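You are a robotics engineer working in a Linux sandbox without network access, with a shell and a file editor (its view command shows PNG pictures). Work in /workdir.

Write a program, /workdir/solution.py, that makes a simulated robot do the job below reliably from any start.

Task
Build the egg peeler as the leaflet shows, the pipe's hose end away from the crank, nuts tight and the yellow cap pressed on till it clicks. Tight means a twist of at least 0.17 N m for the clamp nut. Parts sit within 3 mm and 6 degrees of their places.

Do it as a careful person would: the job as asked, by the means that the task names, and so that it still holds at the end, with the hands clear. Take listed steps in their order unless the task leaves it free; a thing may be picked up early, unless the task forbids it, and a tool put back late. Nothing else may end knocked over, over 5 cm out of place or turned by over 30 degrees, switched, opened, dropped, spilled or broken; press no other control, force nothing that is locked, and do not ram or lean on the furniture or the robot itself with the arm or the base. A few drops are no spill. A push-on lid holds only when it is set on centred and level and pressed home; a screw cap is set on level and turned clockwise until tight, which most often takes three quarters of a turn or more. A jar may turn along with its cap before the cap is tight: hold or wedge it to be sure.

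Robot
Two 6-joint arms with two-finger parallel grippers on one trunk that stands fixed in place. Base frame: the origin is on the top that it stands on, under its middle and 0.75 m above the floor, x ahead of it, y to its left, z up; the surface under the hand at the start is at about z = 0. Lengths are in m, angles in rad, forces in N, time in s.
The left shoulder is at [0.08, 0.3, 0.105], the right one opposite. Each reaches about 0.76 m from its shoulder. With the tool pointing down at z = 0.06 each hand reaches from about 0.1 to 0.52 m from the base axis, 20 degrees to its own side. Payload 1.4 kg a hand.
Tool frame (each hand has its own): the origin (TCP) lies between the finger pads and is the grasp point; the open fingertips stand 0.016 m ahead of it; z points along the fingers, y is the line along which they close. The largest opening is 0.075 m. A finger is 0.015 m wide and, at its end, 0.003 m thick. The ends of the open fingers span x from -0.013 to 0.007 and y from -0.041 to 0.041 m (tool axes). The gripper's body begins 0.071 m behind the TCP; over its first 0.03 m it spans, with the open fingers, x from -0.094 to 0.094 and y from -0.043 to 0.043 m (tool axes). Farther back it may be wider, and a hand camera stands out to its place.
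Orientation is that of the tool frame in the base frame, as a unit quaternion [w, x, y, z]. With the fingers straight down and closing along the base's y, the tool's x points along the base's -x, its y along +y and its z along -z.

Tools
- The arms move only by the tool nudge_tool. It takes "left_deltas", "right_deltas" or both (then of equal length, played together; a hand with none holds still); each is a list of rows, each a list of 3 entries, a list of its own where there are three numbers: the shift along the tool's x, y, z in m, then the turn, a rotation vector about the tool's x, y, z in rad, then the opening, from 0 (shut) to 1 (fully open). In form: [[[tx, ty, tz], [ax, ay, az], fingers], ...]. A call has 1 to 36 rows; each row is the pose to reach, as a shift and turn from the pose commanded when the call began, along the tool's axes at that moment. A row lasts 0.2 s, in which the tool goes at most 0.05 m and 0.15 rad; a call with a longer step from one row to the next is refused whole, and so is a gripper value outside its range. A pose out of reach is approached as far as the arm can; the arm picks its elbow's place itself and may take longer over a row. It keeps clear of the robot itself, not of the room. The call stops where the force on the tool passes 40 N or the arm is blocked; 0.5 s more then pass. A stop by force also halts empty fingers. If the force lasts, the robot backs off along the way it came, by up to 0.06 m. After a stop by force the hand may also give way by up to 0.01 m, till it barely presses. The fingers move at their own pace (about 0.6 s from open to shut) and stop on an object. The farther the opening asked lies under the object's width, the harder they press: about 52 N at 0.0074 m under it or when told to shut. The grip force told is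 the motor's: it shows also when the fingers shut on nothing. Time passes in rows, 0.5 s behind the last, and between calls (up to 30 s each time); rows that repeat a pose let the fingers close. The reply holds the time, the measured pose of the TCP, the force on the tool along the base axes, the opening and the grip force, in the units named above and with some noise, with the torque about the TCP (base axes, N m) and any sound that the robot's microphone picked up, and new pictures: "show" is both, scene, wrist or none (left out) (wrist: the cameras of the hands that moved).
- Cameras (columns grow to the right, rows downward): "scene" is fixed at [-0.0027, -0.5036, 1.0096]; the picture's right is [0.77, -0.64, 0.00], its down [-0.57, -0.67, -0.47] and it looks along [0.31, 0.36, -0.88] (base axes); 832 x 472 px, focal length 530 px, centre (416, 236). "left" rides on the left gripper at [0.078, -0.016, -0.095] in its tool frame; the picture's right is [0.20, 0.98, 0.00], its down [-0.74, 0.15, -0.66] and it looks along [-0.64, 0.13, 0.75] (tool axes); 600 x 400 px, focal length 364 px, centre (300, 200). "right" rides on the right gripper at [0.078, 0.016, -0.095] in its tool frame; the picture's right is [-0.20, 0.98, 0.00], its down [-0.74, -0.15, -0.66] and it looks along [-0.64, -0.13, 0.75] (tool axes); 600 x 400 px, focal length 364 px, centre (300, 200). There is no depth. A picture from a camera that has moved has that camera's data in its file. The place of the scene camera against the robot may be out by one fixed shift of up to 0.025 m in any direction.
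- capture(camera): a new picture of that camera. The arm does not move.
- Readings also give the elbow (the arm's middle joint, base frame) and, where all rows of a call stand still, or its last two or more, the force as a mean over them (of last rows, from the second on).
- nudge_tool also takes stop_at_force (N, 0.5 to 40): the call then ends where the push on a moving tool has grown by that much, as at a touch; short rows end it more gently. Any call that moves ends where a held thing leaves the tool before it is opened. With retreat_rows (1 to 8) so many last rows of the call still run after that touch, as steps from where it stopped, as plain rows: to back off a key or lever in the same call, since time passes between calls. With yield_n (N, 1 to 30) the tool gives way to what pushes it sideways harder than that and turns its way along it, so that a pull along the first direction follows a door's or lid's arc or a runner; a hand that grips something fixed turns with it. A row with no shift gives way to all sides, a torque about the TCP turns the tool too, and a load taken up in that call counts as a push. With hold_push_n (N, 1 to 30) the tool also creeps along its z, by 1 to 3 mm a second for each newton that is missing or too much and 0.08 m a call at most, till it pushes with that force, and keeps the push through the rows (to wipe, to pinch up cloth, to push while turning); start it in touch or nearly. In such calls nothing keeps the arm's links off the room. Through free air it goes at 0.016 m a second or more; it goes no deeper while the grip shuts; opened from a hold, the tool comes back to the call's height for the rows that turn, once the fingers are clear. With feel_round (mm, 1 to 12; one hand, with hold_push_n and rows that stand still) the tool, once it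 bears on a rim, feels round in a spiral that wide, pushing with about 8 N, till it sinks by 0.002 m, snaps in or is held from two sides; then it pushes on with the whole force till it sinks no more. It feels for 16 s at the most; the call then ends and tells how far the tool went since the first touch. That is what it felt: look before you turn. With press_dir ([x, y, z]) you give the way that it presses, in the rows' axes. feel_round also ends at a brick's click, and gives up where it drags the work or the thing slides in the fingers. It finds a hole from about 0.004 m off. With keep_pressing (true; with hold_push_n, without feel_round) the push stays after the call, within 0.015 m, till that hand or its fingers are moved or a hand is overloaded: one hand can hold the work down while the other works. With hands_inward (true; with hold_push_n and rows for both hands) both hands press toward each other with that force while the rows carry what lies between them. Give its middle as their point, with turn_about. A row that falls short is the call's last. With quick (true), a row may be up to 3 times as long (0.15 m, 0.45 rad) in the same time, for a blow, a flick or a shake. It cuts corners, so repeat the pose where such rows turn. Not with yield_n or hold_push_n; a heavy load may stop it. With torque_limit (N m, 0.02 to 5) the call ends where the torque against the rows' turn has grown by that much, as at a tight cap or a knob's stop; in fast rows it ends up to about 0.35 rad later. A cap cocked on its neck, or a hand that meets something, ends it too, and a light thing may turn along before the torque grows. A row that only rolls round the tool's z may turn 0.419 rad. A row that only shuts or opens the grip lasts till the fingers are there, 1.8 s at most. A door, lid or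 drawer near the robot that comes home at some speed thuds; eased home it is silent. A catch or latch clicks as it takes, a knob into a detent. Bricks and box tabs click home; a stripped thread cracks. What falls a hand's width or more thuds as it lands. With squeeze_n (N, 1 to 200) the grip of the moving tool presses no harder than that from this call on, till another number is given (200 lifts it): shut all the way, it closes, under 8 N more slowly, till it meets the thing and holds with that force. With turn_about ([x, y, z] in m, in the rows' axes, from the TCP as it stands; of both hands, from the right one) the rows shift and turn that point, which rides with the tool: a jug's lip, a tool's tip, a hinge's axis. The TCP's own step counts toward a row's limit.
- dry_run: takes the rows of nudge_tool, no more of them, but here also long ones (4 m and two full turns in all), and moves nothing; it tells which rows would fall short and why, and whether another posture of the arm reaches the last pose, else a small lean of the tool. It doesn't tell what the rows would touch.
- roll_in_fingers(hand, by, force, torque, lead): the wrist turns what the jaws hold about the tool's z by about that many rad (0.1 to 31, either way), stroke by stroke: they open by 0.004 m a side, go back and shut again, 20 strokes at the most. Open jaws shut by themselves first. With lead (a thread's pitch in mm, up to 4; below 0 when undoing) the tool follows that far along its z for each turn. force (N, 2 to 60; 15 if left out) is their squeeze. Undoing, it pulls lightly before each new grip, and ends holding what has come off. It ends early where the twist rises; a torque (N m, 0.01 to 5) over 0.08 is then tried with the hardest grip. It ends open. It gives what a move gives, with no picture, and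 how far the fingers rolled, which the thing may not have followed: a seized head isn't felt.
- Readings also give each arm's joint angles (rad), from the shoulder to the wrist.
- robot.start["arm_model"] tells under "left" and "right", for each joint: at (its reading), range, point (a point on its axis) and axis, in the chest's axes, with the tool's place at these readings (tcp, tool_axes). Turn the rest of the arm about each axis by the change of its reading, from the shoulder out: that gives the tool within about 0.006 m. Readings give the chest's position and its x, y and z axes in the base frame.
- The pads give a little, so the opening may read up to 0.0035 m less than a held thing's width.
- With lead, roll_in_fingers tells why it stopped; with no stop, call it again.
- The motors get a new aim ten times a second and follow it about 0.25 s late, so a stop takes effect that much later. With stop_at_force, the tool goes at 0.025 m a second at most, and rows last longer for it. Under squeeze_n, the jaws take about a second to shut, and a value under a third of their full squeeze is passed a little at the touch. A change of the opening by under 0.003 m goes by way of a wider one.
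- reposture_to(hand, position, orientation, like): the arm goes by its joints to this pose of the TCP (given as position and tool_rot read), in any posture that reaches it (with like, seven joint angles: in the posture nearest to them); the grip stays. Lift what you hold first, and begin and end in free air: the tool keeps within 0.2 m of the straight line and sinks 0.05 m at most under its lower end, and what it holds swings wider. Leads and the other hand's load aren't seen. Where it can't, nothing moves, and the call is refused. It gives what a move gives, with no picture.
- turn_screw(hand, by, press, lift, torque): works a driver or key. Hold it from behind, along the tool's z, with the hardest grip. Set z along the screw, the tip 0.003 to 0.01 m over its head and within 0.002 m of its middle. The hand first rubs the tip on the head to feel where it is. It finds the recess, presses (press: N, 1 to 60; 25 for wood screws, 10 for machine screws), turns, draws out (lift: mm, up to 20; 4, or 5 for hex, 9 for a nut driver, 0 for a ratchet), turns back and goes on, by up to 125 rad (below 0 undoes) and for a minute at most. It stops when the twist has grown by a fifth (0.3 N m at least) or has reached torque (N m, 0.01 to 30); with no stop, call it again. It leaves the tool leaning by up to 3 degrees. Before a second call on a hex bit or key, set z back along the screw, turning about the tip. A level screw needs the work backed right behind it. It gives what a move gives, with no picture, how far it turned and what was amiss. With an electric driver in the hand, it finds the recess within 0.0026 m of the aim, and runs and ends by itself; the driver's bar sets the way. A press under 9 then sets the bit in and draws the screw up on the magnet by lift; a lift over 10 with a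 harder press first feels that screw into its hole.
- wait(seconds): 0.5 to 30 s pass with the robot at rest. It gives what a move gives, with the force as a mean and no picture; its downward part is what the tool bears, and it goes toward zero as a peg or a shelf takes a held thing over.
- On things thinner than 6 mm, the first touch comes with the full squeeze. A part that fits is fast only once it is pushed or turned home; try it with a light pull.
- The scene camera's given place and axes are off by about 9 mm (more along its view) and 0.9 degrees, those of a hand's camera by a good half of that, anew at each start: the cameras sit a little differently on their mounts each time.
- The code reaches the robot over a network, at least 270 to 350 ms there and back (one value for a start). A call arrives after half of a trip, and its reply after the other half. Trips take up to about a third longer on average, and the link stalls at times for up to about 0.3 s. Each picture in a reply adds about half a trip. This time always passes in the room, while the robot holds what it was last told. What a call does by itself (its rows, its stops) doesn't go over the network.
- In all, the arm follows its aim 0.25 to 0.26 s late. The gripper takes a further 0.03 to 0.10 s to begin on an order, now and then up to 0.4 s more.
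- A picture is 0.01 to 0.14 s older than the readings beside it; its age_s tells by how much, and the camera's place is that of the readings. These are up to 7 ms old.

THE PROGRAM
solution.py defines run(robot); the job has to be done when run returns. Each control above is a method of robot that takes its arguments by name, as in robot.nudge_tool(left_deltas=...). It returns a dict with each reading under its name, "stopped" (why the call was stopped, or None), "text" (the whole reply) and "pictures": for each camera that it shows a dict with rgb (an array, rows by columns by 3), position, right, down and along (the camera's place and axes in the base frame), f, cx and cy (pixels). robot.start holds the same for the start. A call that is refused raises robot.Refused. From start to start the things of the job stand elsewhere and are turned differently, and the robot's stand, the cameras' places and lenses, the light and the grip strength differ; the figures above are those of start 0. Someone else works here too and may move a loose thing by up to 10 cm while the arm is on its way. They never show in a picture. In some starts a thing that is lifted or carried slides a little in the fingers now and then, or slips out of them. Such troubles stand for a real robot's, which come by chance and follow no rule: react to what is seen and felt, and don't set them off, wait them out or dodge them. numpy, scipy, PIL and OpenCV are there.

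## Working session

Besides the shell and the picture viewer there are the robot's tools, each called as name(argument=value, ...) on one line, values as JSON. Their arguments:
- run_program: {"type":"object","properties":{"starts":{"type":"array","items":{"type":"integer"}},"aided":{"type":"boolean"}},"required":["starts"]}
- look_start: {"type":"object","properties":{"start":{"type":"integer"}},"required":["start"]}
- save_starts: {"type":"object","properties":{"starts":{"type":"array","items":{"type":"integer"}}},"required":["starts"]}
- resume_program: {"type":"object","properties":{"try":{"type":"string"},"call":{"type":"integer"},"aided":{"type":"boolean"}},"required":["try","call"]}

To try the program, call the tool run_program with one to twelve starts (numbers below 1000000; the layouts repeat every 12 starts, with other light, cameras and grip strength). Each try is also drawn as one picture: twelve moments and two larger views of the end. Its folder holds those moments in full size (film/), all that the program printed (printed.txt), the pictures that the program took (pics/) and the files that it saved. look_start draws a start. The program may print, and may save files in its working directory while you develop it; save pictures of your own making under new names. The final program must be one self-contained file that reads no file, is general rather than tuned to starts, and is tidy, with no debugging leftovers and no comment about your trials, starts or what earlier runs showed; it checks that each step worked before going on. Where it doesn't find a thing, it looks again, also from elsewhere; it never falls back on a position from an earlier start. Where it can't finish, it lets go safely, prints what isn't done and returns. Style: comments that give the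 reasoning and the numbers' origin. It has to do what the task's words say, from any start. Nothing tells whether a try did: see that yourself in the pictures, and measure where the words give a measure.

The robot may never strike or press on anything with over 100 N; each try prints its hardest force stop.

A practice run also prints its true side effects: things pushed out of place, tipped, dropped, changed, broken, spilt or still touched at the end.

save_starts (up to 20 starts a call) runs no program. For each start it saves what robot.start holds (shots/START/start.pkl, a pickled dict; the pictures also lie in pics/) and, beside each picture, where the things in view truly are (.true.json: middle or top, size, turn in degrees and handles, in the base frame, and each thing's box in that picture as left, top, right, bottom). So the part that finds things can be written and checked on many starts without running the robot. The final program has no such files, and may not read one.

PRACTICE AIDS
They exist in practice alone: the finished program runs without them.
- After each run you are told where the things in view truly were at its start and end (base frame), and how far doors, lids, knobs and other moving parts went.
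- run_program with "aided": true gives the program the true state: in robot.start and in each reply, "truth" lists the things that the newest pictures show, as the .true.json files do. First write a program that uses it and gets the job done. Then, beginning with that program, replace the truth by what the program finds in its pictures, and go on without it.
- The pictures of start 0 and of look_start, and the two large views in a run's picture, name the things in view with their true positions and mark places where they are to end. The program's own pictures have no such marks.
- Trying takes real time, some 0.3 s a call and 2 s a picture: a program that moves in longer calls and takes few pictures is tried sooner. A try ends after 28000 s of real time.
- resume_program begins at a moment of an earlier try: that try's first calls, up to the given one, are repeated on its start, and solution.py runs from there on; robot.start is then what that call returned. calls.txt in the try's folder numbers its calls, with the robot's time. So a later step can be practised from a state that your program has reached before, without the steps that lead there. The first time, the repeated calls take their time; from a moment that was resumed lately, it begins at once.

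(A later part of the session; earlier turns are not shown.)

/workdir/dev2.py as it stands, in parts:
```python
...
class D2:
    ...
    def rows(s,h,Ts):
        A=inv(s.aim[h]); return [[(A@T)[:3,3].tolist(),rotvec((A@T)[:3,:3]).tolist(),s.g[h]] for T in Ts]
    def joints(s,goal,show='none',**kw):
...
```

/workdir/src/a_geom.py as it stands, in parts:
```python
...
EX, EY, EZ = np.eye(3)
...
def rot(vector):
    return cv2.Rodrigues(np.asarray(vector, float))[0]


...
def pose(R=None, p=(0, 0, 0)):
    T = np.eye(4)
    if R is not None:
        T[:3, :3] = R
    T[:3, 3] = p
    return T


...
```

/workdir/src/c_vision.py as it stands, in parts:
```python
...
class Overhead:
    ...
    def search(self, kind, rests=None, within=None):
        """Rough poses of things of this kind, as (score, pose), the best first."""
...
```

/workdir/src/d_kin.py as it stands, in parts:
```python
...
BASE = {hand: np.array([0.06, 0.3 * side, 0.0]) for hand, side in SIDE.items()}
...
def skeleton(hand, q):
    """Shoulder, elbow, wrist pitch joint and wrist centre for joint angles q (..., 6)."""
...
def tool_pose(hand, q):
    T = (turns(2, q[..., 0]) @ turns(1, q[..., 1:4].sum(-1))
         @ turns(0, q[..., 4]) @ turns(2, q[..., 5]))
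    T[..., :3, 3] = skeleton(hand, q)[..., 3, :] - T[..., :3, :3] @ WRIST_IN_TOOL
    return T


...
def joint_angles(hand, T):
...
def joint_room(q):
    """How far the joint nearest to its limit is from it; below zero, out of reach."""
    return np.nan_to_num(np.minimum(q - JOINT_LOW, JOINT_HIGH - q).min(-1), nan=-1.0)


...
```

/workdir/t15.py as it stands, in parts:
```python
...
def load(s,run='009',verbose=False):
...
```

```bash
cd /workdir; cat src/e_arm.py src/f_scene.py lib.py t15.py t19.py dev2.py solution.py
```

```text
# ---------------------------------------------------------------- one arm and its calibration

def sag(hand, q):
    """How far the joints give under the arm's weight, unseen by the motors. The masses (kg) are
    estimates; the give (degrees per N m) was fitted to camera measurements along with them."""
    shoulder, elbow, pitch, wrist = np.moveaxis(skeleton(hand, q), -2, 0)
    T = tool_pose(hand, q)
    gripper = T[..., :3, 3] + T[..., :3, :3] @ np.array([-0.04, 0, -0.11])
    masses = [((shoulder + elbow) / 2, 1.0), ((elbow + pitch) / 2, 1.0), (wrist, 0.6), (gripper, 0.9)]
    outward = turns(2, q[..., 0])[..., :3, 0]
    moments = [sum(mass * ((X - joint) * outward).sum(-1) for X, mass in masses[k:])
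               for k, joint in enumerate((shoulder, elbow, pitch))]
    twist = np.cross(gripper - wrist, -0.9 * EZ)
    yaw_axis = (turns(2, q[..., 0]) @ turns(1, q[..., 1:4].sum(-1)))[..., :3, 0]
    moments += [(twist * yaw_axis).sum(-1), (twist * T[..., :3, 2]).sum(-1)]
    return np.stack([0 * moments[0], *moments], -1) * 9.8 * DEG * np.array([0, 0.08, 0.07, 0.24, 1.18, 2.7])


# What is calibrated for each arm, and how much it is expected to be off: the zeros of the six
# joints, the camera's mount (shift and turn), and the shift and tilt of the arm's foot.
ERROR_SPREAD = np.r_[np.array([0.5, 0.4, 0.4, 3, 2.2, 3]) * DEG, [0.5 * MM] * 3, [0.25 * DEG] * 3,
                     [2.5 * MM] * 3, [0.35 * DEG] * 2]
FOOT_TILT = np.array([0, -1.2 * DEG])  # the part of that tilt which every calibration finds


class Arm:
    """The state of one arm. `joints` and `aim` are in the motors' terms, which are some degrees
    off; `true_tool` and `joints_for` translate between those and true poses."""

    def __init__(self, hand, start):
        self.hand = hand
        self.read(start)
        self.aim = self.reading
        self.first_joints = self.joints
        self.measured_mount = camera_mount(hand)
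        self.set_errors(np.zeros(len(ERROR_SPREAD)))
        self.opening = 1.0
        self.load = None  # the thing in the fingers
        self.hold = None  # its pose in the tool frame

    def read(self, reply):
        w, x, y, z = reply[self.hand + "_tool_rot"]
        R = Rotation.from_quat([x, y, z, w]).as_matrix()
        picture = reply.get("pictures", {}).get(self.hand)
        if picture is not None:  # the camera's axes are told with one more digit than the tool's
            axes = np.transpose([picture["right"], picture["down"], picture["along"]])
            R = Rotation.from_matrix(axes).as_matrix() @ camera_mount(self.hand)[:3, :3].T
        self.reading = pose(R, reply[self.hand + "_position"])
        self.joints = joint_angles(self.hand, self.reading)
        self.gap = reply[self.hand + "_finger_gap"]
        self.force = np.array(reply[self.hand + "_contact_force"])
        self.torque = np.array(reply[self.hand + "_wrist_torque"])

    def set_errors(self, errors):
        self.errors = errors
        errors = errors * ERROR_SPREAD
        self.zeros = errors[:6]
        self.mount = nudged(self.measured_mount, errors[6:12])
        self.foot = pose(rot(np.r_[FOOT_TILT + errors[15:], 0]))
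        # The readings are true, within millimetres, for the TCP in its starting posture.
        off = tool_pose(self.hand, self.first_joints) - self.true_tool(self.first_joints)
        self.foot[:3, 3] = off[:3, 3] + errors[12:15]

    def true_tool(self, q):
        return self.foot @ tool_pose(self.hand, q + self.zeros + sag(self.hand, q))

    def joints_for(self, T):
        q = joint_angles(self.hand, inv(self.foot) @ T) - self.zeros
        return q - sag(self.hand, q)

    @property
    def tool(self):
        return self.true_tool(self.joints)


Sighting = namedtuple("Sighting", "arm joints seen weight place")


def sighting(view, match, place):
    """The frame as one picture shows it. `place` numbers the places at which it has stood."""
    # 0.4 mm and 0.12 degrees are what the model of the arm leaves unexplained.
    variance = np.linalg.inv(match.certainty + leeway(30, 30, 6, 10)) \
        + np.linalg.inv(leeway(0.4, 0.4, 0.12, 0.12))
    weight = np.linalg.cholesky(np.linalg.inv(variance)).T
    return Sighting(view.arm, view.joints, inv(view.pose) @ match.pose, weight, place)


def calibrate(arms, sightings):
    """Find the arms' errors with which all sightings agree on where the frame stood, flat on the
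    table. Weights fall with the residual, so that a wrong sighting does little harm."""
    joints, seen, weights = (np.array([getattr(s, name) for s in sightings])
                             for name in ("joints", "seen", "weight"))
    _, first, place = np.unique([s.place for s in sightings], return_index=True, return_inverse=True)
    n = len(ERROR_SPREAD) * len(arms)

    def frame_poses(x):
        found = np.zeros_like(seen)
        for arm, errors in zip(arms, np.split(x[:n], len(arms))):
            arm.set_errors(errors)
            own = np.array([s.arm is arm for s in sightings])
            found[own] = arm.true_tool(joints[own]) @ arm.mount @ seen[own]
        return found

    def residuals(x):
        found, stood = frame_poses(x), x[n:].reshape(-1, 3)[place] * [MM, MM, DEG]
        turned = Rotation.from_matrix(found[:, :3, :3] @ turns(2, -stood[:, 2])[:, :3, :3]).as_rotvec()
        off = np.c_[found[:, :2, 3] - stood[:, :2], found[:, 2, 3], turned]
        return np.r_[(weights @ off[..., None]).ravel(), x[:n]]

    x = np.concatenate([arm.errors for arm in arms])
    x = np.r_[x, np.ravel([(*T[:2, 3] / MM, heading(T[:, 0]) / DEG) for T in frame_poses(x)[first]])]
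    for round_ in range(7):
        r = residuals(x)
        if round_ < 2:
            J = np.transpose([(residuals(x + 0.01 * e) - r) / 0.01 for e in np.eye(len(x))])
        worst = np.linalg.norm(r[:-n].reshape(-1, 6), axis=1)
        w = np.r_[np.repeat(1 / (1 + (worst / 4) ** 2 * (round_ > 0)), 6), np.ones(n)]
        x = x - np.linalg.solve((J.T * w) @ J, (J.T * w) @ r)
    frame_poses(x)


# ---------------------------------------------------------------- what lies where

class Thing:
    """Something on the table. A part that has been fitted has a `seat`: its pose on the frame."""

    def __init__(self, kind, T, belief=0.0):
        self.kind, self.shape, self.pose, self.belief = kind, kind.shape, T, belief
        self.seat = None
        self.held = False

    @property
    def place(self):
        return self.pose[:3, 3]

    def overlaps(self, other):
        if np.linalg.norm(self.place - other.place) > self.kind.radius + other.kind.radius:
            return False
        return any(np.mean(a.shape.depth(apply(inv(a.pose) @ b.pose, b.shape.body)) > -2.5 * MM) > 0.45
                   for a, b in ((self, other), (other, self)))


# The robot's own fixed parts: the camera mast, and the plate and column of each arm.
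MAST = Shape([post(0, 0, 56, (0, 60)), post(0, 0, 36, (60, 900))])
ARM_FOOT = Shape([box((-32, 40), (-100, 100), (0, 20)), post(0, 0, 44, (20, 70))])
ROBOT_PARTS = [(MAST, np.eye(4))] + [(ARM_FOOT, shift(*BASE[hand])) for hand in HANDS]


class Relief:
    """The height of the table and all that stands on it, in cells of 1 mm. What is clear of it
    can be reached from straight above."""

    LOW, SIZE = np.array([-0.3, -0.9]), (1200, 1800)

    def __init__(self, bodies):
        self.height = np.zeros(self.SIZE, np.float32)
        for shape, T in bodies:
            for solid in shape.solids:
                self._add(solid, T)
        self._widened = {0: self.height}

    def _add(self, solid, T):
        corners = (apply(T, solid.corners)[:, :2] - self.LOW) / MM
        low = np.clip(np.ceil(corners.min(0)).astype(int), 0, self.SIZE)
        high = np.clip(np.floor(corners.max(0)).astype(int) + 1, 0, self.SIZE)
        x, y = (np.float32(self.LOW[k] + MM * np.arange(low[k], high[k])) for k in (0, 1))
        top = np.full((len(x), len(y)), 9, np.float32)
        bottom = -top
        for nx, ny, nz, d in np.float32(solid.planes @ inv(T)):
            level = -(nx * x[:, None] + (ny * y + d)) / (nz if abs(nz) > 1e-5 else np.float32(1e-5))
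            if nz >= -1e-5:
                np.minimum(top, level, out=top)
            else:
                np.maximum(bottom, level, out=bottom)
        window = self.height[low[0]:high[0], low[1]:high[1]]
        np.maximum(window, np.where(top >= bottom, top, 0), out=window)

    def under(self, X, widen=0):
        """The greatest height within `widen` mm of each point."""
        if widen not in self._widened:
            disc = cv2.getStructuringElement(cv2.MORPH_ELLIPSE, (2 * widen + 1,) * 2)
            self._widened[widen] = cv2.dilate(self.height, disc)
        i, j = (np.clip((X[..., k] - self.LOW[k]) / MM + 0.5, 0, self.SIZE[k] - 1).astype(np.int32)
                for k in (0, 1))
        return self._widened[widen][i, j]

    def clearance(self, X, widen=0):
        return (X[..., 2] - self.under(X, widen)).min(-1)


class Scene:
    """All that has been found, and the means to find the rest in pictures."""

    def __init__(self):
        self.things = []
        self.mirages = []  # things once believed in, that a closer look did not bear out

    def of(self, kind):
        return [thing for thing in self.things if thing.kind is kind]

    @property
    def frame(self):
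        return self.of(FRAME)[0]

    def missing(self, kinds):
        return [kind for kind in kinds if len(self.of(kind)) < kind.count]

    def move_frame(self, T):
        self.frame.pose = T
        for thing in self.things:
            if thing.seat is not None:
                thing.pose = T @ thing.seat

    def bodies(self, without=()):
        return ROBOT_PARTS + [(thing.shape, thing.pose) for thing in self.things
                              if thing not in without and not thing.held]

    def hiders(self, view, T, radius, without=()):
        """The bodies that may stand between the camera and something at T."""
        sight = T[:3, 3] - view.eye
        kept = []
        for shape, where in self.bodies(without):
            to = apply(where, shape.corners.mean(0)) - view.eye
            off = to - sight * np.clip(to @ sight / (sight @ sight), 0, 1)
            if np.linalg.norm(off) < radius + shape.radius:
                kept.append((shape, where))
        return kept

    def ground(self, xy):
        """The height of the table, or of the tray or the frame's plate that lies there."""
        for kind, top in ((TRAY, 8 * MM), (FRAME, PLATE_TOP * MM)):
            for thing in self.of(kind):
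                if kind.shape.depth(apply(inv(thing.pose), [[*xy, top - MM]]))[0] > 0:
                    return top
        return 0.0

    def rate(self, view, kind, T, hiders, blurs, prior):
        """Fit a model and mark it down for as much of it as has the wrong colour."""
        match = fit(view, kind.shape, T, prior, blurs, hiders)
        body = apply(match.pose, kind.shape.body)
        body = body[view.shows(body, hiders)]
        colour = view.colour_at(body, kind.colour).mean() if len(body) > 2 else 0.5
        return match._replace(score=match.score * (0.4 + 0.6 * ramp(colour, 0, 0.6)))

    def first_fit(self, view, kind, T):
        """Bring a rough find down to its ground and fit it; parts also lean on edges and pegs."""
        if kind in PARTS:
            rise = self.ground(T[:2, 3])
            sight = T[:3, 3] - view.eye
            T = shift(*sight * rise / sight[2]) @ T
            hiders = self.hiders(view, T, kind.radius, self.of(TRAY))
            return self.rate(view, kind, T, hiders, (3, 2, 1.3, 0.8), leeway(8, 5, 12, 10))
        return self.rate(view, kind, T, ROBOT_PARTS, (8, 5, 3, 1.5, 0.8), leeway(25, 4, 1, 8))

    def weigh(self, kind, T, views):
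        """A thing at about T as all views together show it, with how well they bear it out."""
        total, weight, information, pull = 0, 0.35, leeway(20, 8, 15, 15), np.zeros(6)
        for view in views:
            if kind in PARTS and not view.frames(apply(T, kind.shape.body)).any():
                continue
            hiders = self.hiders(view, T, kind.radius, self.of(TRAY)) if kind in PARTS else ROBOT_PARTS
            match = self.rate(view, kind, T, hiders, (4, 2.2, 1.2, 0.8), leeway(4, 3, 5, 4))
            worth = match.share ** 2 * min(1, (0.4 / np.linalg.norm(T[:3, 3] - view.eye)) ** 3)
            total, weight = total + worth * match.score, weight + worth
            if match.score > 0.4:
                known = np.linalg.inv(np.linalg.inv(match.certainty + leeway(40, 40, 60, 60))
                                      + np.linalg.inv(leeway(1.5, 1.5, 0.5, 0.5)))
                information, pull = information + known, pull + known @ gap_between(match.pose, T)
        return Thing(kind, nudged(T, np.linalg.solve(information, pull)), total / weight)

    def find(self, kinds, views, overheads):
        """Add what is missing of these kinds, as far as the overhead pictures show it. Large
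        things come first, so that none of their features is taken for a small thing."""
        for kind in sorted(self.missing(kinds), key=lambda kind: -kind.radius):
            rough = sorted(((score, T, overhead.view) for overhead in overheads
                            for score, T in overhead.search(kind)[:3 + 3 * kind.count] if score > 0.28),
                           key=lambda entry: -entry[0])
            tried, found = [], []
            for _, T, view in rough[:14 + 10 * kind.count]:
                if any(kind.apart(T, other) < 9 * MM for other in tried):
                    continue
                match = self.first_fit(view, kind, T)
                if match.score > 0.33 and self.has_room(Thing(kind, match.pose)):
                    found.append(self.weigh(kind, match.pose, views))
                    tried += [T, found[-1].pose] * bool(match.score > 0.6)
            for thing in sorted(found, key=lambda thing: -thing.belief):
                if thing.belief > BELIEVABLE and self.missing([kind]) and self.has_room(thing):
                    if kind is TRAY:
                        thing.shape = FITTED_TRAYS["left" if thing.place[1] > 0 else "right"]
                    self.things.append(thing)

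    def has_room(self, thing):
        solid = [other for other in self.things if other.kind is not TRAY or thing.kind is TRAY]
        ghosts = [other for other in self.mirages if other.kind is thing.kind]
        return not any(thing.overlaps(other) for other in solid + ghosts if not other.held)


BELIEVABLE = 0.33
import os; os.environ.setdefault('OPENBLAS_NUM_THREADS','1')
import glob,pickle,time,sys
_src=''.join(open(f).read() for f in sorted(glob.glob('/workdir/src/*.py')))
open('/tmp/all_%d.py'%os.getuid(),'w').write(_src)
exec(compile(_src,'/tmp/all_%d.py'%os.getuid(),'exec'))
np.set_printoptions(precision=2,suppress=True,linewidth=170)
U=np.array([1000]*3+[1/DEG]*3)
def draw(v,items,s=1,gam=0.8,hiders=()):
    im=np.clip(255*(np.maximum(v.image[:,:,::-1],0)/255.)**gam,0,255).astype(np.uint8); im=cv2.resize(im,None,fx=s,fy=s,interpolation=cv2.INTER_CUBIC)
    for sh,T in items:
        E,_=v.edges_of(sh,T,hiders,3000)
        for u in (v.pixels(apply(T,E[:,:3]))+0.5)*s-0.5: cv2.circle(im,tuple(int(x) for x in np.round(u*16)),9,(255,0,255),-1,cv2.LINE_AA,4)
    return im
def truths(L):
    out={}
    for r in L:
        for t in r.get('truth',[]): out[(t['name'],tuple(np.round(t['centre'],2)))]=t
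    return list(out.values())
from lib import *
def load(s,run='009',verbose=False):
    L=pickle.load(open(f'runs/{run}_start{s}/log.pkl','rb')); TR=truths(L); tr=[t for t in TR if 'frame' in t['name']][0]; Ft=shift(*tr['centre'][:2])@turn(EZ,tr['yaw']*DEG)
    arms={h:Arm(h,L[0]) for h in HANDS}; V=[]
    cache=f'runs/{run}_start{s}/cal2.pkl'; C=pickle.load(open(cache,'rb')) if os.path.exists(cache) else {}
    for h,arm in arms.items():
        W=[]
        for r in L[1:]:
            if h in r['pictures']: arm.read(r); W.append(View(r['pictures'][h],arm,arm.joints,arm.gap))
        V+=W
        if h in C: arm.measured_mount=C[h][0]; arm.set_errors(C[h][1])
        else:
            arm.measured_mount=measure_mount(W[1])[0]; arm.set_errors(arm.errors); F=Ft
            for rnd in range(2):
                S=[]; M=[]
                for v in W:
                    v.refresh()
                    if v.edges_of(FRAME.shape,F)[1]<0.25: continue
                    m=fit(v,FRAME.shape,slid(v,FRAME.shape,F,0.035 if rnd==0 else 0.008),leeway(30,30,6,10),(8,5,3,1.5,0.8) if rnd==0 else (3,1.5,0.8))
                    if m.score>0.55 and m.share>0.2: S.append(sighting(v,m,0))
                S and calibrate([arm],S)
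            C[h]=(arm.measured_mount,arm.errors)
            if verbose and S:
                G=np.array([gap_between(arm.true_tool(x.joints)@arm.mount@x.seen,Ft)*U for x in S]); print(s,h,len(S),G.mean(0),G.std(0),arm.zeros/DEG)
        for v in W: v.refresh()
    pickle.dump(C,open(cache,'wb'))
    return L,TR,arms,V,Ft
if __name__=='__main__':
    for s in (4,10,5): load(s,'010',True)
    for s in range(12): load(s,'009',True)
from t15 import *
OFF={'drive roller':14,'idle roller':3.5,'spray pipe':-15.7}
def true_centre(th):
    k=th.kind; c={'bearing clamp':(0,0,12),'crank wheel':(0,0,10)}.get(k.name,(OFF.get(k.name,0),0,0)); return apply(th.pose,np.array(c)*MM)
def report(sc,TR):
    used=set(); out=[]
    for th in sc.things:
        if th.kind not in PARTS: out.append(f'{th.kind.name[:4]}{th.belief:.2f}@{th.place[0]*1000:.0f},{th.place[1]*1000:.0f},{heading(th.pose[:,0])/DEG:.0f}'); continue
        c=true_centre(th); C=[(np.linalg.norm(c-t['centre']),i) for i,t in enumerate(TR) if t['name']==th.kind.name]
        d,i=min(C) if C else (9,-1); nm=th.kind.name.split()[-1][:4]
        if d<0.02: used.add(i); out.append(f'{nm}{th.belief:.2f}'+(f'({d*1000:.0f})' if d>0.005 else ''))
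        else: out.append(f'!!{nm}{th.belief:.2f}@{c[0]*1000:.0f},{c[1]*1000:.0f},{c[2]*1000:.0f}')
    print('  ',' '.join(out)); print('   MISSED',[(t['name'],t['centre']) for i,t in enumerate(TR) if i not in used and 'frame' not in t['name']],'lack',[k.name for k in sc.missing(PARTS)])
if __name__=='__main__':
  for s in map(int,sys.argv[1:]):
    L,TR,arms,V,F=load(s); t=time.time(); sc=Scene(); sc.things.append(Thing(FRAME,F))
    O=[Overhead(v,ROBOT_PARTS) for v in V]; t1=time.time(); sc.find([TRAY,LEAFLET],V,O); t2=time.time()
    O=[Overhead(v,sc.bodies(sc.of(TRAY))) for v in V]; t3=time.time(); sc.find(PARTS,V,O)
    print(s,f'{t1-t:.0f} {t2-t1:.0f} {t3-t2:.0f} {time.time()-t3:.0f}'); report(sc,TR)
    pickle.dump([(th.kind.name,th.pose) for th in sc.things],open(f'runs/009_start{s}/things.pkl','wb'))
exec(open('/workdir/src/a_geom.py').read()); exec(open('/workdir/src/d_kin.py').read())
import pickle,time
np.set_printoptions(precision=3,suppress=True,linewidth=170)
def reading(r,h):
    w,x,y,z=r[h+'_tool_rot']; return pose(Rotation.from_quat([x,y,z,w]).as_matrix(),r[h+'_position'])
class D2:
    def __init__(s,robot):
        s.r=robot; s.last=robot.start; s.aim={h:reading(s.last,h) for h in HANDS}; s.g={h:1.0 for h in HANDS}; s.log=[]
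    def q(s,h): return joint_angles(h,s.aim[h])
    def rows(s,h,Ts):
        A=inv(s.aim[h]); return [[(A@T)[:3,3].tolist(),rotvec((A@T)[:3,:3]).tolist(),s.g[h]] for T in Ts]
    def joints(s,goal,show='none',**kw):
        for n in range(1,200):
            P={h:tool_pose(h,np.linspace(s.q(h),goal[h],n+1)) for h in goal}
            st=np.array([gap_between(a,b) for p in P.values() for a,b in zip(p,p[1:])])
            if np.linalg.norm(st[:,:3],axis=1).max()<0.048 and np.linalg.norm(st[:,3:],axis=1).max()<0.145: break
        P={h:list(p[1:])+[p[-1]]*1 for h,p in P.items()}
        for i in range(0,n+1,24):
            r=s.r.nudge_tool(**{h+'_deltas':s.rows(h,P[h][i:i+24]) for h in P},show=show if i+24>n else 'none',**kw); s.last=r
            for h in P: s.aim[h]=P[h][i:i+24][-1]
            if r['stopped'] or any('reach' in k for k in r):
                print(r['text'])
                for h in P: s.aim[h]=reading(r,h)
        if show!='none': s.log.append(r)
        return r
    def save(s): pickle.dump(s.log,open('log.pkl','wb'))
MIR=np.array([-1,1,1,1,-1,-1])
VIEWS=np.array([[0.3, -0.19, 1.62, 1.42, 0.3, -1.72],[-0.02, -0.29, 1.85, 1.4, 0.78, -1.39],[0.4, -0.05, 1.8, 1.31, 0.92, -1.36],[1.1, -0.4, 1.71, 1.43, 0.01, -1.51],[0.25, -0.25, 1.83, 1.25, -0.79, 1.94],[-0.76, -0.53, 2.09, 1.44, -0.93, 1.9],[-0.6,-0.2,1.7,1.3,-0.3,0.9]])
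import sys; sys.path.insert(0,'/workdir')
from dev2 import *
def views(h,F,n):
    rng=np.random.default_rng(1); N=150000; sd=SIDE[h]
    q=bend_arm(rng.uniform(-1.6,1.6,N),rng.uniform(.12,.44,N),rng.uniform(.25,.52,N),np.pi-rng.uniform(-.3,1.0,N),rng.uniform(-.9,.9,N),rng.uniform(-2,2,N))
    q=q[joint_room(q)>0.08]; T=tool_pose(h,q)
    B=np.array(list(itertools.product((-.094,.094),(-.05,.05),(-.071,-.16)))+[(0,.04,.016),(0,-.04,.016)])
    P=B@T[:,:3,:3].transpose(0,2,1)+T[:,None,:3,3]
    ok=(P[...,2].min(1)>0.135)&(P[...,0].max(1)<0.49)&((P[...,1]*sd).min(1)>0.02)&(np.linalg.norm((P-BASE[h])[...,:2],axis=2).min(1)>0.1)&(np.linalg.norm(P[...,:2],axis=2).min(1)>0.1)
    q,T=q[ok],T[ok]; C=T@camera_mount(h); g=apply(F,[(x,y,0.03) for x in (-.14,-.05,.05,.14) for y in (-.06,.06)])
    X=(g[None]-C[:,None,:3,3])@C[:,:3,:3]; uv=364*X[...,:2]/np.maximum(X[...,2:],1e-3)+[300,200]
    ok=(((np.abs(uv[...,0]-300)<280)&(uv[...,1]>10)&(uv[...,1]<220)).sum(1)>=6)&(np.linalg.norm(X,axis=2).mean(1)<0.42)
    q=q[ok]; out=[q[0]]
    for k in range(n-1): out.append(q[np.linalg.norm((q[:,None]-np.array(out))*[1,1,1,1,1,.4],axis=2).min(1).argmax()])
    return sorted(out,key=lambda q:q[5])
def run(robot):
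    D=D2(robot); D.log.append(robot.start)
    tr=[t for t in robot.start['truth'] if 'frame' in t['name']][0]; F=shift(*tr['centre'][:2])@turn(EZ,tr['yaw']*DEG)
    q=np.array([0,0,1.6,1.3,0,0]); D.joints({'left':q,'right':q})
    V={h:views(h,F,14) for h in HANDS}
    for k in range(14):
        goal={h:V[h][k] for h in HANDS}
        low=min(apply(T,[(0,.04,.016),(0,-.04,.016),(.094,0,-.071),(-.094,0,-.071)])[:,2].min() for h in HANDS for T in tool_pose(h,np.linspace(D.q(h),goal[h],15)))
        if low<0.125: D.joints({h:np.r_[goal[h][0],0,1.6,1.2,0,goal[h][5]] for h in HANDS})
        D.joints(goal,'wrist')
    D.save()
```

View /workdir/start0/pics/000_scene.png

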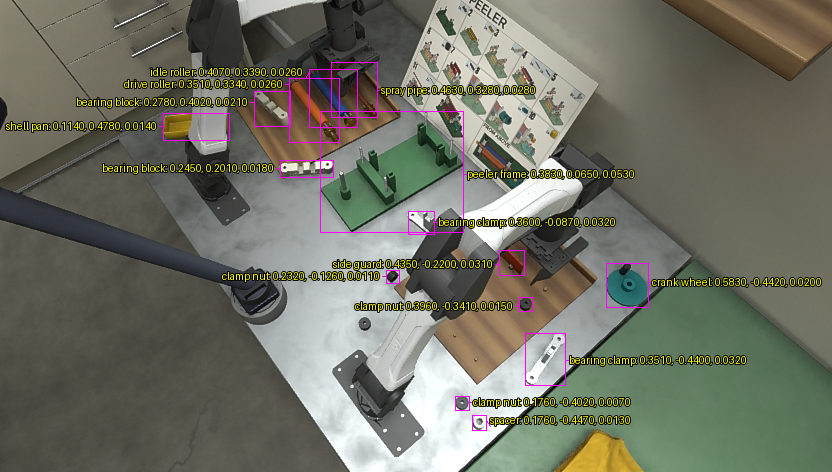

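```bash
cd /workdir; cat lay.py; python lay.py; ls shots pics v | head -60
```

```text
import json,glob,sys
def things(s):
    out={}
    for f in sorted(glob.glob(f'/workdir/shots/{s}/pics/*.true.json')):
        for t in json.load(open(f))['things']:
            out[(t['name'],tuple(t['centre']))]=t
    return list(out.values())
if __name__=='__main__':
    ab={'peeler frame':'FR','shell pan':'pan','bearing block':'blk','drive roller':'drv','idle roller':'idl','spray pipe':'pip','bearing clamp':'clp','side guard':'grd','spacer':'spc','crank wheel':'whl','clamp nut':'nut'}
    for s in range(12):
        T=sorted(things(s),key=lambda t:t['name'])
        print(s,' '.join(f"{ab.get(t['name'],t['name'])}({int(t['centre'][0]*1000)},{int(t['centre'][1]*1000)},{int(t['centre'][2]*1000)}"+(f";{int(t['yaw'])}" if t['name'] not in('clamp nut','spacer') else '')+(f";t{t['tilt']}" if t['tilt'] and 'roller' not in t['name'] and 'pipe' not in t['name'] else '')+')' for t in T))
0 blk(278,402,21;6) blk(245,201,18;-122;t10) clp(360,-87,32;-174) clp(351,-440,32;102) nut(176,-402,7) nut(396,-341,15) nut(232,-126,11;t90) whl(583,-442,20;58) drv(351,334,26;-95) idl(407,339,26;-95) FR(383,65,53;176) pan(114,478,14;-31) grd(435,-220,31;-90) grd(490,-220,31;-90) spc(176,-447,13) pip(463,328,28;-95)
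1 blk(171,212,18;-123;t5) blk(449,77,13;178) clp(352,-307,40;117) clp(90,-423,32;176) nut(90,31,7) nut(211,6,7) whl(413,-432,28;55) drv(353,309,26;-88) idl(408,322,26;-88) FR(330,-5,53;-90) pan(162,427,18;47;t9) grd(435,-270,31;-90) grd(490,-270,31;-90) spc(250,-245,21) spindle cap(148,-379,8;147) pip(465,318,28;-88)
2 blk(368,578,13;95) blk(131,153,13;131) clp(315,-399,32;-61) clp(146,-13,32;169) nut(383,-149,15) nut(210,-161,11;t24) nut(295,-206,15) nut(360,-202,15) whl(501,-381,24;43;t6) drv(369,408,26;-90) idl(424,418,26;-90) FR(331,107,53;-100) pan(270,375,22;39) grd(435,-170,31;-90) grd(490,-170,31;-90) pip(569,449,9;103)
3 blk(256,49,18;167;t5) blk(111,-133,13;66) clp(277,-105,32;140) clp(114,-465,32;66) nut(378,-606,7) nut(343,-563,11;t90) nut(301,-317,15) whl(321,-398,28;-83) drv(369,208,26;-90) idl(424,219,26;-90) FR(452,-100,53;94) pan(263,173,22;-17) grd(435,-370,31;-90) grd(490,-370,31;-90) spc(192,-421,10;t90) pip(481,213,28;-90)
4 blk(345,471,13;87) blk(318,248,21;0) clp(185,-292,32;3) clp(111,-471,32;164) nut(325,-230,15) nut(245,39,7) nut(216,-496,7) whl(409,-442,28;166) drv(369,308,26;-90) idl(424,319,26;-90) FR(384,2,53;107) pan(190,279,19;111;t6) grd(435,-270,31;-90) grd(490,-270,31;-90) spc(599,-247,13) pip(481,313,28;-90)
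5 blk(196,401,18;-127;t7) blk(115,-18,13;-24) clp(469,-77,32;126) clp(321,-252,40;-168) nut(216,-71,7) nut(117,-437,7) nut(173,-108,7) whl(414,-422,28;44) drv(369,308,26;-90) idl(424,319,26;-90) FR(330,-5,53;-90) pan(160,235,14;-97) grd(435,-270,31;-90) grd(490,-270,31;-90) spc(520,-260,21) pip(312,331,18;93)
6 blk(75,94,13;90) blk(258,138,21;167) clp(305,-357,40;0) clp(328,-529,40;141) nut(228,-552,12;t31) nut(180,-297,7) nut(417,-574,7) whl(450,-493,28;0) drv(369,208,26;-90) idl(424,219,26;-90) FR(330,-121,53;38) pan(232,314,22;-120) grd(435,-370,31;-90) grd(490,-370,31;-90) spc(256,-497,21) pip(481,213,28;-90)
7 blk(315,471,21;1) blk(212,303,20;-56;t8) clp(312,-113,40;-86) clp(272,-4,32;89) nut(121,-175,7) nut(104,-118,7) nut(407,-220,15) whl(416,-339,28;-47) drv(367,407,26;-89) idl(422,418,26;-89) FR(343,162,53;-175) pan(190,460,20;48;t5) grd(435,-170,31;-90) grd(490,-170,31;-90) spc(160,-55,13) pip(479,413,28;-89)
8 blk(175,373,18;135;t6) blk(469,216,13;70) clp(490,66,32;-22) clp(226,-345,32;-62) nut(197,142,7) nut(162,-65,7) nut(56,-166,7) whl(463,-323,24;-66;t6) drv(350,468,26;-86) idl(404,482,26;-85) FR(321,164,53;-89) pan(154,501,19;0;t4) grd(419,-113,31;-90) grd(474,-113,31;-90) spc(202,245,13) pip(470,577,15;-72)
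9 blk(212,392,21;-78) blk(580,426,13;174) clp(117,-195,32;-118) clp(254,-240,40;-165) nut(212,-396,7) nut(411,-352,12;t34) nut(129,74,7) whl(532,-201,20;147) drv(319,408,26;-90) idl(374,419,26;-90) FR(275,75,53;-89) pan(163,469,21;11;t6) grd(385,-170,31;-90) grd(440,-170,31;-90) spc(173,-23,13) pip(458,363,18;88)
10 blk(319,430,21;-166) clp(188,-63,32;-7) clp(291,-278,40;179) nut(189,-382,7) nut(322,-437,15) nut(118,-172,7) nut(186,-453,7) whl(406,-467,25;-12;t8) drv(369,308,26;-90) idl(424,319,26;-90) FR(307,-17,53;-93) pan(234,449,21;-76;t5) grd(435,-270,31;-90) grd(490,-270,31;-90) spindle cap(596,-249,8;112) pip(500,-25,10;86)
11 blk(148,413,13;5) blk(318,348,21;0) clp(349,-73,34;-90;t22) nut(271,-263,15) nut(270,-398,7) nut(219,-57,7) nut(229,23,7) whl(409,-312,28;65) drv(369,408,26;-90) idl(424,419,26;-90) FR(358,140,53;172) pan(255,450,22;-90) grd(435,-170,31;-90) grd(490,-170,31;-90) spc(140,101,13) pip(481,413,28;-90)
pics:

shots:
0
1
10
11
2
3
4
5
6
7
8
9

v:
a.png
b.png
m0.png
m1.png
m2.png
```

```bash
cd /workdir; cat > solution.py <<'EOF'
import sys; sys.path.insert(0,'/workdir')
from dev2 import *
def run(robot):
    D=D2(robot); rng=np.random.default_rng(0); h='left'; out=[]
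    q=np.array([0,0,1.6,1.3,0,0]); D.joints({'left':q,'right':np.array([-.7,-.4,1.7,1.2,0,0])})
    n=0; t=time.time()
    while n<500:
        near=n%2==0
        a=rng.uniform(-2.3,2.3); r=rng.uniform(.06,.22)
        p=BASE[h]+[r*np.cos(a),r*np.sin(a),rng.uniform(.015,.12)] if near else np.array([rng.uniform(0.02,.2),rng.uniform(-.12,.2),rng.uniform(.015,.12)])
        T=pose(rot(EZ*rng.uniform(-np.pi,np.pi))@rot(EY*(np.pi+rng.uniform(-.6,.6)))@rot(EX*rng.uniform(-.2,.2)),p)
        g=joint_angles(h,T)
        if joint_room(g)<0.03: continue
        via=np.r_[g[0],0.1,1.6,1.3,0,g[5]]
        P=list(tool_pose(h,np.linspace(q,via,7)[1:]))+list(tool_pose(h,np.linspace(via,g,9)[1:]))
        try: r=robot.dry_run(left_deltas=D.rows(h,P))
        except robot.Refused as e: r={'text':'REFUSED '+str(e)}
        out.append((g,via,{k:v for k,v in r.items() if k!='pictures'})); n+=1
    print(time.time()-t); print(out[0][2])
    pickle.dump(out,open('dry.pkl','wb'))
EOF
```

```text
(no output)
```

run_program(starts=[1])

```text
start 1: the program ran to its end; ended at 162 s after 501 calls; force stops 0; side effects: none; picture: runs/011_start1/film.png
truly, at the start (base frame, m): peeler frame middle [0.33, -0.005, 0.053], turned -90.0 degrees; shell pan middle [0.162, 0.427, 0.018], turned 47.0 degrees; bearing block middle [0.171, 0.212, 0.018], turned -123.0 degrees; bearing block middle [0.449, 0.077, 0.013], turned 178.0 degrees; drive roller middle [0.353, 0.309, 0.026], turned -88.0 degrees; idle roller middle [0.408, 0.322, 0.026], turned -88.0 degrees; spray pipe middle [0.465, 0.318, 0.028], turned -88.0 degrees; bearing clamp middle [0.352, -0.307, 0.04], turned 117.0 degrees; side guard middle [0.435, -0.27, 0.031], turned -90.0 degrees; bearing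 clamp middle [0.09, -0.423, 0.032], turned 176.0 degrees; side guard middle [0.49, -0.27, 0.031], turned -90.0 degrees; spacer middle [0.25, -0.245, 0.021], turned 12.0 degrees; crank wheel middle [0.413, -0.432, 0.028], turned 55.0 degrees; clamp nut middle [0.09, 0.031, 0.007], turned 93.0 degrees; clamp nut middle [0.211, 0.006, 0.007], turned -21.0 degrees; spindle cap middle [0.148, -0.379, 0.008], turned 147.0 degrees
truly, at the end (base frame, m): peeler frame middle [0.33, -0.005, 0.053], turned -90.0 degrees; shell pan middle [0.162, 0.427, 0.018], turned 47.0 degrees; bearing block middle [0.171, 0.212, 0.018], turned -123.0 degrees; bearing block middle [0.449, 0.077, 0.013], turned 178.0 degrees; drive roller middle [0.353, 0.309, 0.026], turned -88.0 degrees; idle roller middle [0.408, 0.322, 0.026], turned -88.0 degrees; spray pipe middle [0.465, 0.318, 0.028], turned -88.0 degrees; bearing clamp middle [0.352, -0.307, 0.04], turned 117.0 degrees; bearing clamp middle [0.09, -0.423, 0.032], turned 176.0 degrees; spacer middle [0.25, -0.245, 0.021], turned 12.0 degrees; crank wheel middle [0.413, -0.432, 0.028], turned 55.0 degrees; clamp nut middle [0.15, -0.233, 0.007], turned -126.0 degrees; spindle cap middle [0.148, -0.379, 0.008], turned 147.0 degrees; roller board middle [0.364, 0.311, 0.016], turned -88.0 degrees; peeler fittings board middle [0.38, -0.32, 0.015], turned -90.0 degrees; folded yellow t-shirt middle [0.242, -0.73, 0.031], turned -89.0 degrees
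275.89141726493835
{'stopped': None, 'text': 'left hand would fall short: row 6, 7, 8, 9, 10, 11, 12, 13, 14 (row 6: joint 4, 6 at its end (1 is at the shoulder); short by 0.053 m and 2.793 rad; no clear posture reaches the last pose from here)', 'left hand would fall short': 'row 6, 7, 8, 9, 10, 11, 12, 13, 14 (row 6: joint 4, 6 at its end (1 is at the shoulder); short by 0.053 m and 2.793 rad; no clear posture reaches the last pose from here)'}
```

```bash
cd /workdir; cat > t20.py <<'EOF'
from lib import *
import re,collections
O=pickle.load(open('runs/011_start1/dry.pkl','rb')); q=np.array([0,0,1.6,1.3,0,0])
c=collections.Counter()
for g,via,r in O:
    t=r['text']; m=re.search(r'\(row (\d+): ([^;]*);',t); c[(m.group(2) if m else t[:60])]+=1
for k,v in c.most_common(): print(v,k)
for g,via,r in O[:12]: print(g,r['text'][:250])
EOF
python t20.py
```

```text
276 every row is in reach
199 the arm would meet the robot's body
18 joint 4, 6 at its end (1 is at the shoulder)
6 joint 6 at its end (1 is at the shoulder)
1 the arm would meet the other arm
[ 2.13 -1.17  2.89  1.43  0.41 -1.15] left hand would fall short: row 6, 7, 8, 9, 10, 11, 12, 13, 14 (row 6: joint 4, 6 at its end (1 is at the shoulder); short by 0.053 m and 2.793 rad; no clear posture reaches the last pose from here)
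[-2.07 -0.67  2.51  1.35 -0.46  1.08] left hand would fall short: row 5, 6, 7, 8, 9, 10, 11, 12, 13, 14 (row 5: the arm would meet the robot's body; short by 0.043 m and 0.244 rad; no clear posture reaches the last pose from here; it does with the tool turned by [0.244, 0.0, 0.105] rad a
[ 0.99 -0.81  2.37  1.39  0.14  0.71] left hand would fall short: row 14 (row 14: the arm would meet the robot's body; short by 0.013 m and 0.017 rad; no clear posture reaches the last pose from here)
[-1.19  0.52  1.39  1.35 -0.06 -0.07] every row is in reach
[-0.69 -0.41  2.5   0.84 -0.47 -1.37] every row is in reach
[-1.32  0.78  1.03  1.38  0.12  0.89] every row is in reach
[-0.62 -1.03  2.61  1.43  0.48  1.25] left hand would fall short: row 12, 13, 14 (row 12: the arm would meet the robot's body; short by 0.006 m and 0.017 rad; no clear posture reaches the last pose from here)
[-1.79 -0.21  2.35  1.22  0.03  0.68] left hand would fall short: row 6, 7, 8, 9, 10, 11, 12, 13, 14 (row 6: the arm would meet the robot's body; short by 0.054 m and 0.262 rad; no clear posture reaches the last pose from here; it does with the tool turned by [0.401, 0.314, 0.087] rad ab
[-0.21  0.14  1.95  1.24  0.15  0.26] every row is in reach
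[-1.49  0.16  1.67  1.5  -0.24 -1.92] every row is in reach
[ 0.73 -0.34  2.55  1.1  -0.35  1.24] left hand would fall short: row 14 (row 14: the arm would meet the robot's body; short by 0.01 m and 0.017 rad; no clear posture reaches the last pose from here)
[-1.33  0.03  1.87  1.3   0.19  0.91] every row is in reach
```

```bash
cd /workdir; cat > t21.py <<'EOF'
from lib import *
import re
O=pickle.load(open('runs/011_start1/dry.pkl','rb')); q=np.array([0,0,1.6,1.3,0,0]); h='left'
Q=[];Y=[];S=[]
for g,via,r in O:
    t=r['text']; P=np.r_[np.linspace(q,via,7)[1:],np.linspace(via,g,9)[1:]]
    m=re.search(r'\(row (\d+): ([^;]*); short by ([\d.]+)',t)
    if not m: Q+=list(P[5:]);Y+=[1]*9;S+=[0]*9
    elif 'body' in m.group(2):
        k=int(m.group(1))-1; Q+=list(P[max(k-3,0):k+1]); n=len(P[max(k-3,0):k+1]); Y+=[1]*(n-1)+[0]; S+=[0]*(n-1)+[float(m.group(3))]
Q=np.array(Q);Y=np.array(Y)>0;S=np.array(S); T=tool_pose(h,Q); K=skeleton(h,Q)
def seg(X,a,b):
    d=b-a; s=np.clip(((X-a)*d).sum(-1)/(d*d).sum(-1),0,1); return np.linalg.norm(X-a-s[...,None]*d,axis=-1)
body=np.array([(x,y,z) for x in np.linspace(-.094,.094,13) for y in np.linspace(-.043,.043,5) for z in (-.071,-.101)])
fing=np.array([(x*(0.016-z)/0.087,y,z) for z in np.linspace(.016,-.07,6) for x in (0,-.082) for y in (-.04,.04)])
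cam=np.array([(.078,-.016,-.095),(.1,-.016,-.12)]); wr=np.array([(-.044,0,z) for z in (-.11,-.14,-.166)])
F={}
for n,P in dict(body=body,fing=fing,cam=cam,wr=wr).items():
    X=P@T[:,:3,:3].transpose(0,2,1)+T[:,None,:3,3]
    F[n+'_mast']=np.linalg.norm(X[...,:2],axis=2).min(1)
    F[n+'_col']=seg(X,BASE[h],BASE[h]+[0,0,.1]).min(1)
    F[n+'_upper']=seg(X,K[:,None,0],K[:,None,1]).min(1)
    F[n+'_plate']=np.linalg.norm(np.maximum(np.abs(X-BASE[h]-[.004,0,0])-[.036,.1,.02],0),axis=2).min(1)
X=K[:,1,None]+(K[:,2]-K[:,1])[:,None]*np.linspace(0,1,8)[:,None]; F['fore_mast']=np.linalg.norm(X[...,:2],axis=2).min(1)
left=~Y
for k,v in F.items():
    th=v[Y].min(); ex=(v<th)&~Y; print(k,f'{th*1000:.0f} {np.sort(v[Y])[5]*1000:.0f}',ex.sum()); left&=~ex
print(left.sum(),(~Y).sum())
print(list(F))
for i in np.where(left)[0][:25]: print(Q[i],T[i,:3,3],S[i],[int(v[i]*1000) for v in F.values()])
EOF
python t21.py
```

```text
body_mast 1 2 5
body_col 10 30 3
body_upper 4 7 3
body_plate 32 49 1
fing_mast 6 11 11
fing_col 65 77 23
fing_upper 54 61 30
fing_plate 5 14 4
cam_mast 2 7 0
cam_col 73 79 19
cam_upper 41 50 7
cam_plate 59 80 0
wr_mast 35 45 56
wr_col 143 152 30
wr_upper 123 133 28
wr_plate 113 130 4
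fore_mast 37 47 56
69 199
['body_mast', 'body_col', 'body_upper', 'body_plate', 'fing_mast', 'fing_col', 'fing_upper', 'fing_plate', 'cam_mast', 'cam_col', 'cam_upper', 'cam_plate', 'wr_mast', 'wr_col', 'wr_upper', 'wr_plate', 'fore_mast']
[-0.62 -0.74  2.36  1.4   0.36  1.25] [0.13 0.22 0.1 ] 0.006 [193, 76, 60, 118, 204, 72, 54, 69, 363, 116, 103, 152, 259, 162, 143, 205, 281]
[ 0.73 -0.34  2.55  1.1  -0.35  1.24] [0.08 0.45 0.05] 0.01 [388, 98, 79, 77, 393, 99, 89, 20, 459, 170, 155, 154, 437, 148, 128, 123, 255]
[-1.38  0.24  1.85  1.1   0.05 -1.86] [ 0.07 -0.03  0.05] 0.013 [23, 265, 227, 188, 53, 270, 238, 187, 86, 390, 348, 313, 119, 325, 266, 257, 116]
[ 1.2  -0.22  2.38  1.13  0.04 -0.36] [0.12 0.41 0.04] 0.008 [334, 45, 20, 96, 412, 106, 97, 10, 355, 105, 83, 137, 483, 185, 164, 145, 270]
[-1.49  0.36  1.79  1.2  -0.16  1.06] [0.15 0.02 0.04] 0.015 [33, 247, 199, 178, 48, 248, 224, 142, 197, 280, 221, 216, 94, 326, 263, 252, 85]
[ 0.05 -0.53  2.5   1.25  0.32 -1.53] [0.18 0.21 0.08] 0.01 [206, 84, 63, 104, 250, 84, 64, 59, 260, 216, 201, 202, 344, 143, 124, 169, 296]
[-1.98  0.1   1.6   1.3   0.   -1.35] [-0.11  0.02  0.16] 0.097 [11, 296, 231, 263, 22, 289, 242, 218, 188, 363, 297, 334, 66, 356, 264, 324, 65]
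[-1.16 -0.72  2.4   1.43  0.17 -1.73] [0.04 0.17 0.11] 0.011 [90, 83, 64, 139, 146, 74, 56, 71, 116, 218, 203, 209, 223, 147, 128, 186, 232]
[-1.92  0.1   1.6   1.3   0.    0.34] [-0.03  0.02  0.15] 0.082 [4, 207, 139, 201, 6, 282, 235, 209, 106, 236, 142, 235, 46, 356, 264, 324, 46]
[-1.61  0.14  1.7   1.07 -0.02  0.12] [ 0.06 -0.02  0.12] 0.013 [12, 219, 171, 177, 15, 313, 269, 233, 93, 223, 159, 208, 53, 363, 277, 319, 49]
[-1.94  0.08  1.6   1.3   0.    0.82] [-0.02  0.01  0.16] 0.098 [4, 236, 173, 221, 18, 276, 229, 206, 84, 274, 193, 259, 51, 356, 264, 326, 51]
[ 1.46 -0.55  2.55  1.02 -0.24 -1.47] [0.08 0.45 0.04] 0.01 [406, 103, 83, 75, 412, 107, 87, 14, 475, 184, 168, 127, 443, 154, 133, 140, 189]
[ 1.9  -0.23  2.49  1.07 -0.09 -0.67] [0.04 0.41 0.02] 0.019 [347, 48, 35, 71, 370, 83, 78, 12, 411, 111, 98, 98, 452, 163, 143, 118, 271]
[-1.45  0.23  1.8   0.88  0.01 -0.68] [ 0.07 -0.05  0.06] 0.018 [4, 237, 201, 166, 74, 309, 275, 224, 14, 282, 237, 224, 108, 365, 285, 300, 94]
[-1.58  0.1   1.6   1.3   0.   -1.24] [ 0.02 -0.02  0.16] 0.048 [2, 286, 223, 251, 34, 285, 238, 214, 63, 350, 282, 312, 58, 356, 264, 327, 58]
[-1.63  0.08  1.6   1.3   0.   -0.82] [0.01 0.   0.16] 0.007 [6, 236, 174, 219, 24, 276, 229, 209, 83, 301, 224, 277, 40, 356, 264, 328, 42]
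[-1.64  0.1   1.6   1.3   0.   -1.16] [-0.   -0.01  0.16] 0.053 [1, 276, 215, 245, 27, 282, 235, 210, 82, 340, 271, 305, 38, 356, 264, 326, 39]
[-1.32 -0.69  2.55  1.1  -0.06 -1.67] [0.07 0.14 0.06] 0.007 [84, 94, 74, 99, 132, 99, 79, 26, 117, 202, 186, 159, 201, 144, 124, 149, 217]
[-1.52  0.1   1.6   1.3   0.   -1.48] [ 0.03 -0.03  0.16] 0.025 [4, 302, 237, 267, 34, 294, 248, 223, 55, 377, 311, 334, 74, 356, 264, 327, 74]
[-1.49  0.03  1.79  1.21 -0.08 -1.61] [ 0.05 -0.01  0.13] 0.008 [6, 273, 229, 233, 56, 269, 239, 193, 39, 357, 316, 304, 83, 325, 262, 292, 84]
[ 0.19 -0.34  2.48  1.19 -0.04  0.78] [0.15 0.36 0.04] 0.013 [340, 64, 48, 102, 340, 65, 58, 24, 396, 104, 88, 130, 387, 152, 132, 161, 287]
[-1.56  0.07  1.72  1.22 -0.03 -0.67] [0.04 0.01 0.13] 0.01 [5, 204, 154, 184, 9, 264, 226, 188, 77, 265, 200, 237, 64, 339, 265, 304, 65]
[-1.63  0.07  1.6   1.3   0.   -0.36] [0.03 0.01 0.16] 0.018 [9, 207, 140, 206, 12, 281, 234, 216, 99, 252, 163, 247, 40, 356, 264, 330, 43]
[-1.5   0.11  1.91  1.   -0.05 -0.23] [0.08 0.02 0.07] 0.019 [35, 176, 143, 130, 38, 270, 241, 176, 103, 197, 154, 168, 82, 323, 268, 267, 81]
[ 2.22 -0.9   2.34  1.33  0.17  0.37] [0.01 0.39 0.12] 0.004 [252, 54, 10, 129, 349, 97, 80, 89, 260, 80, 43, 158, 359, 170, 154, 222, 230]
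```

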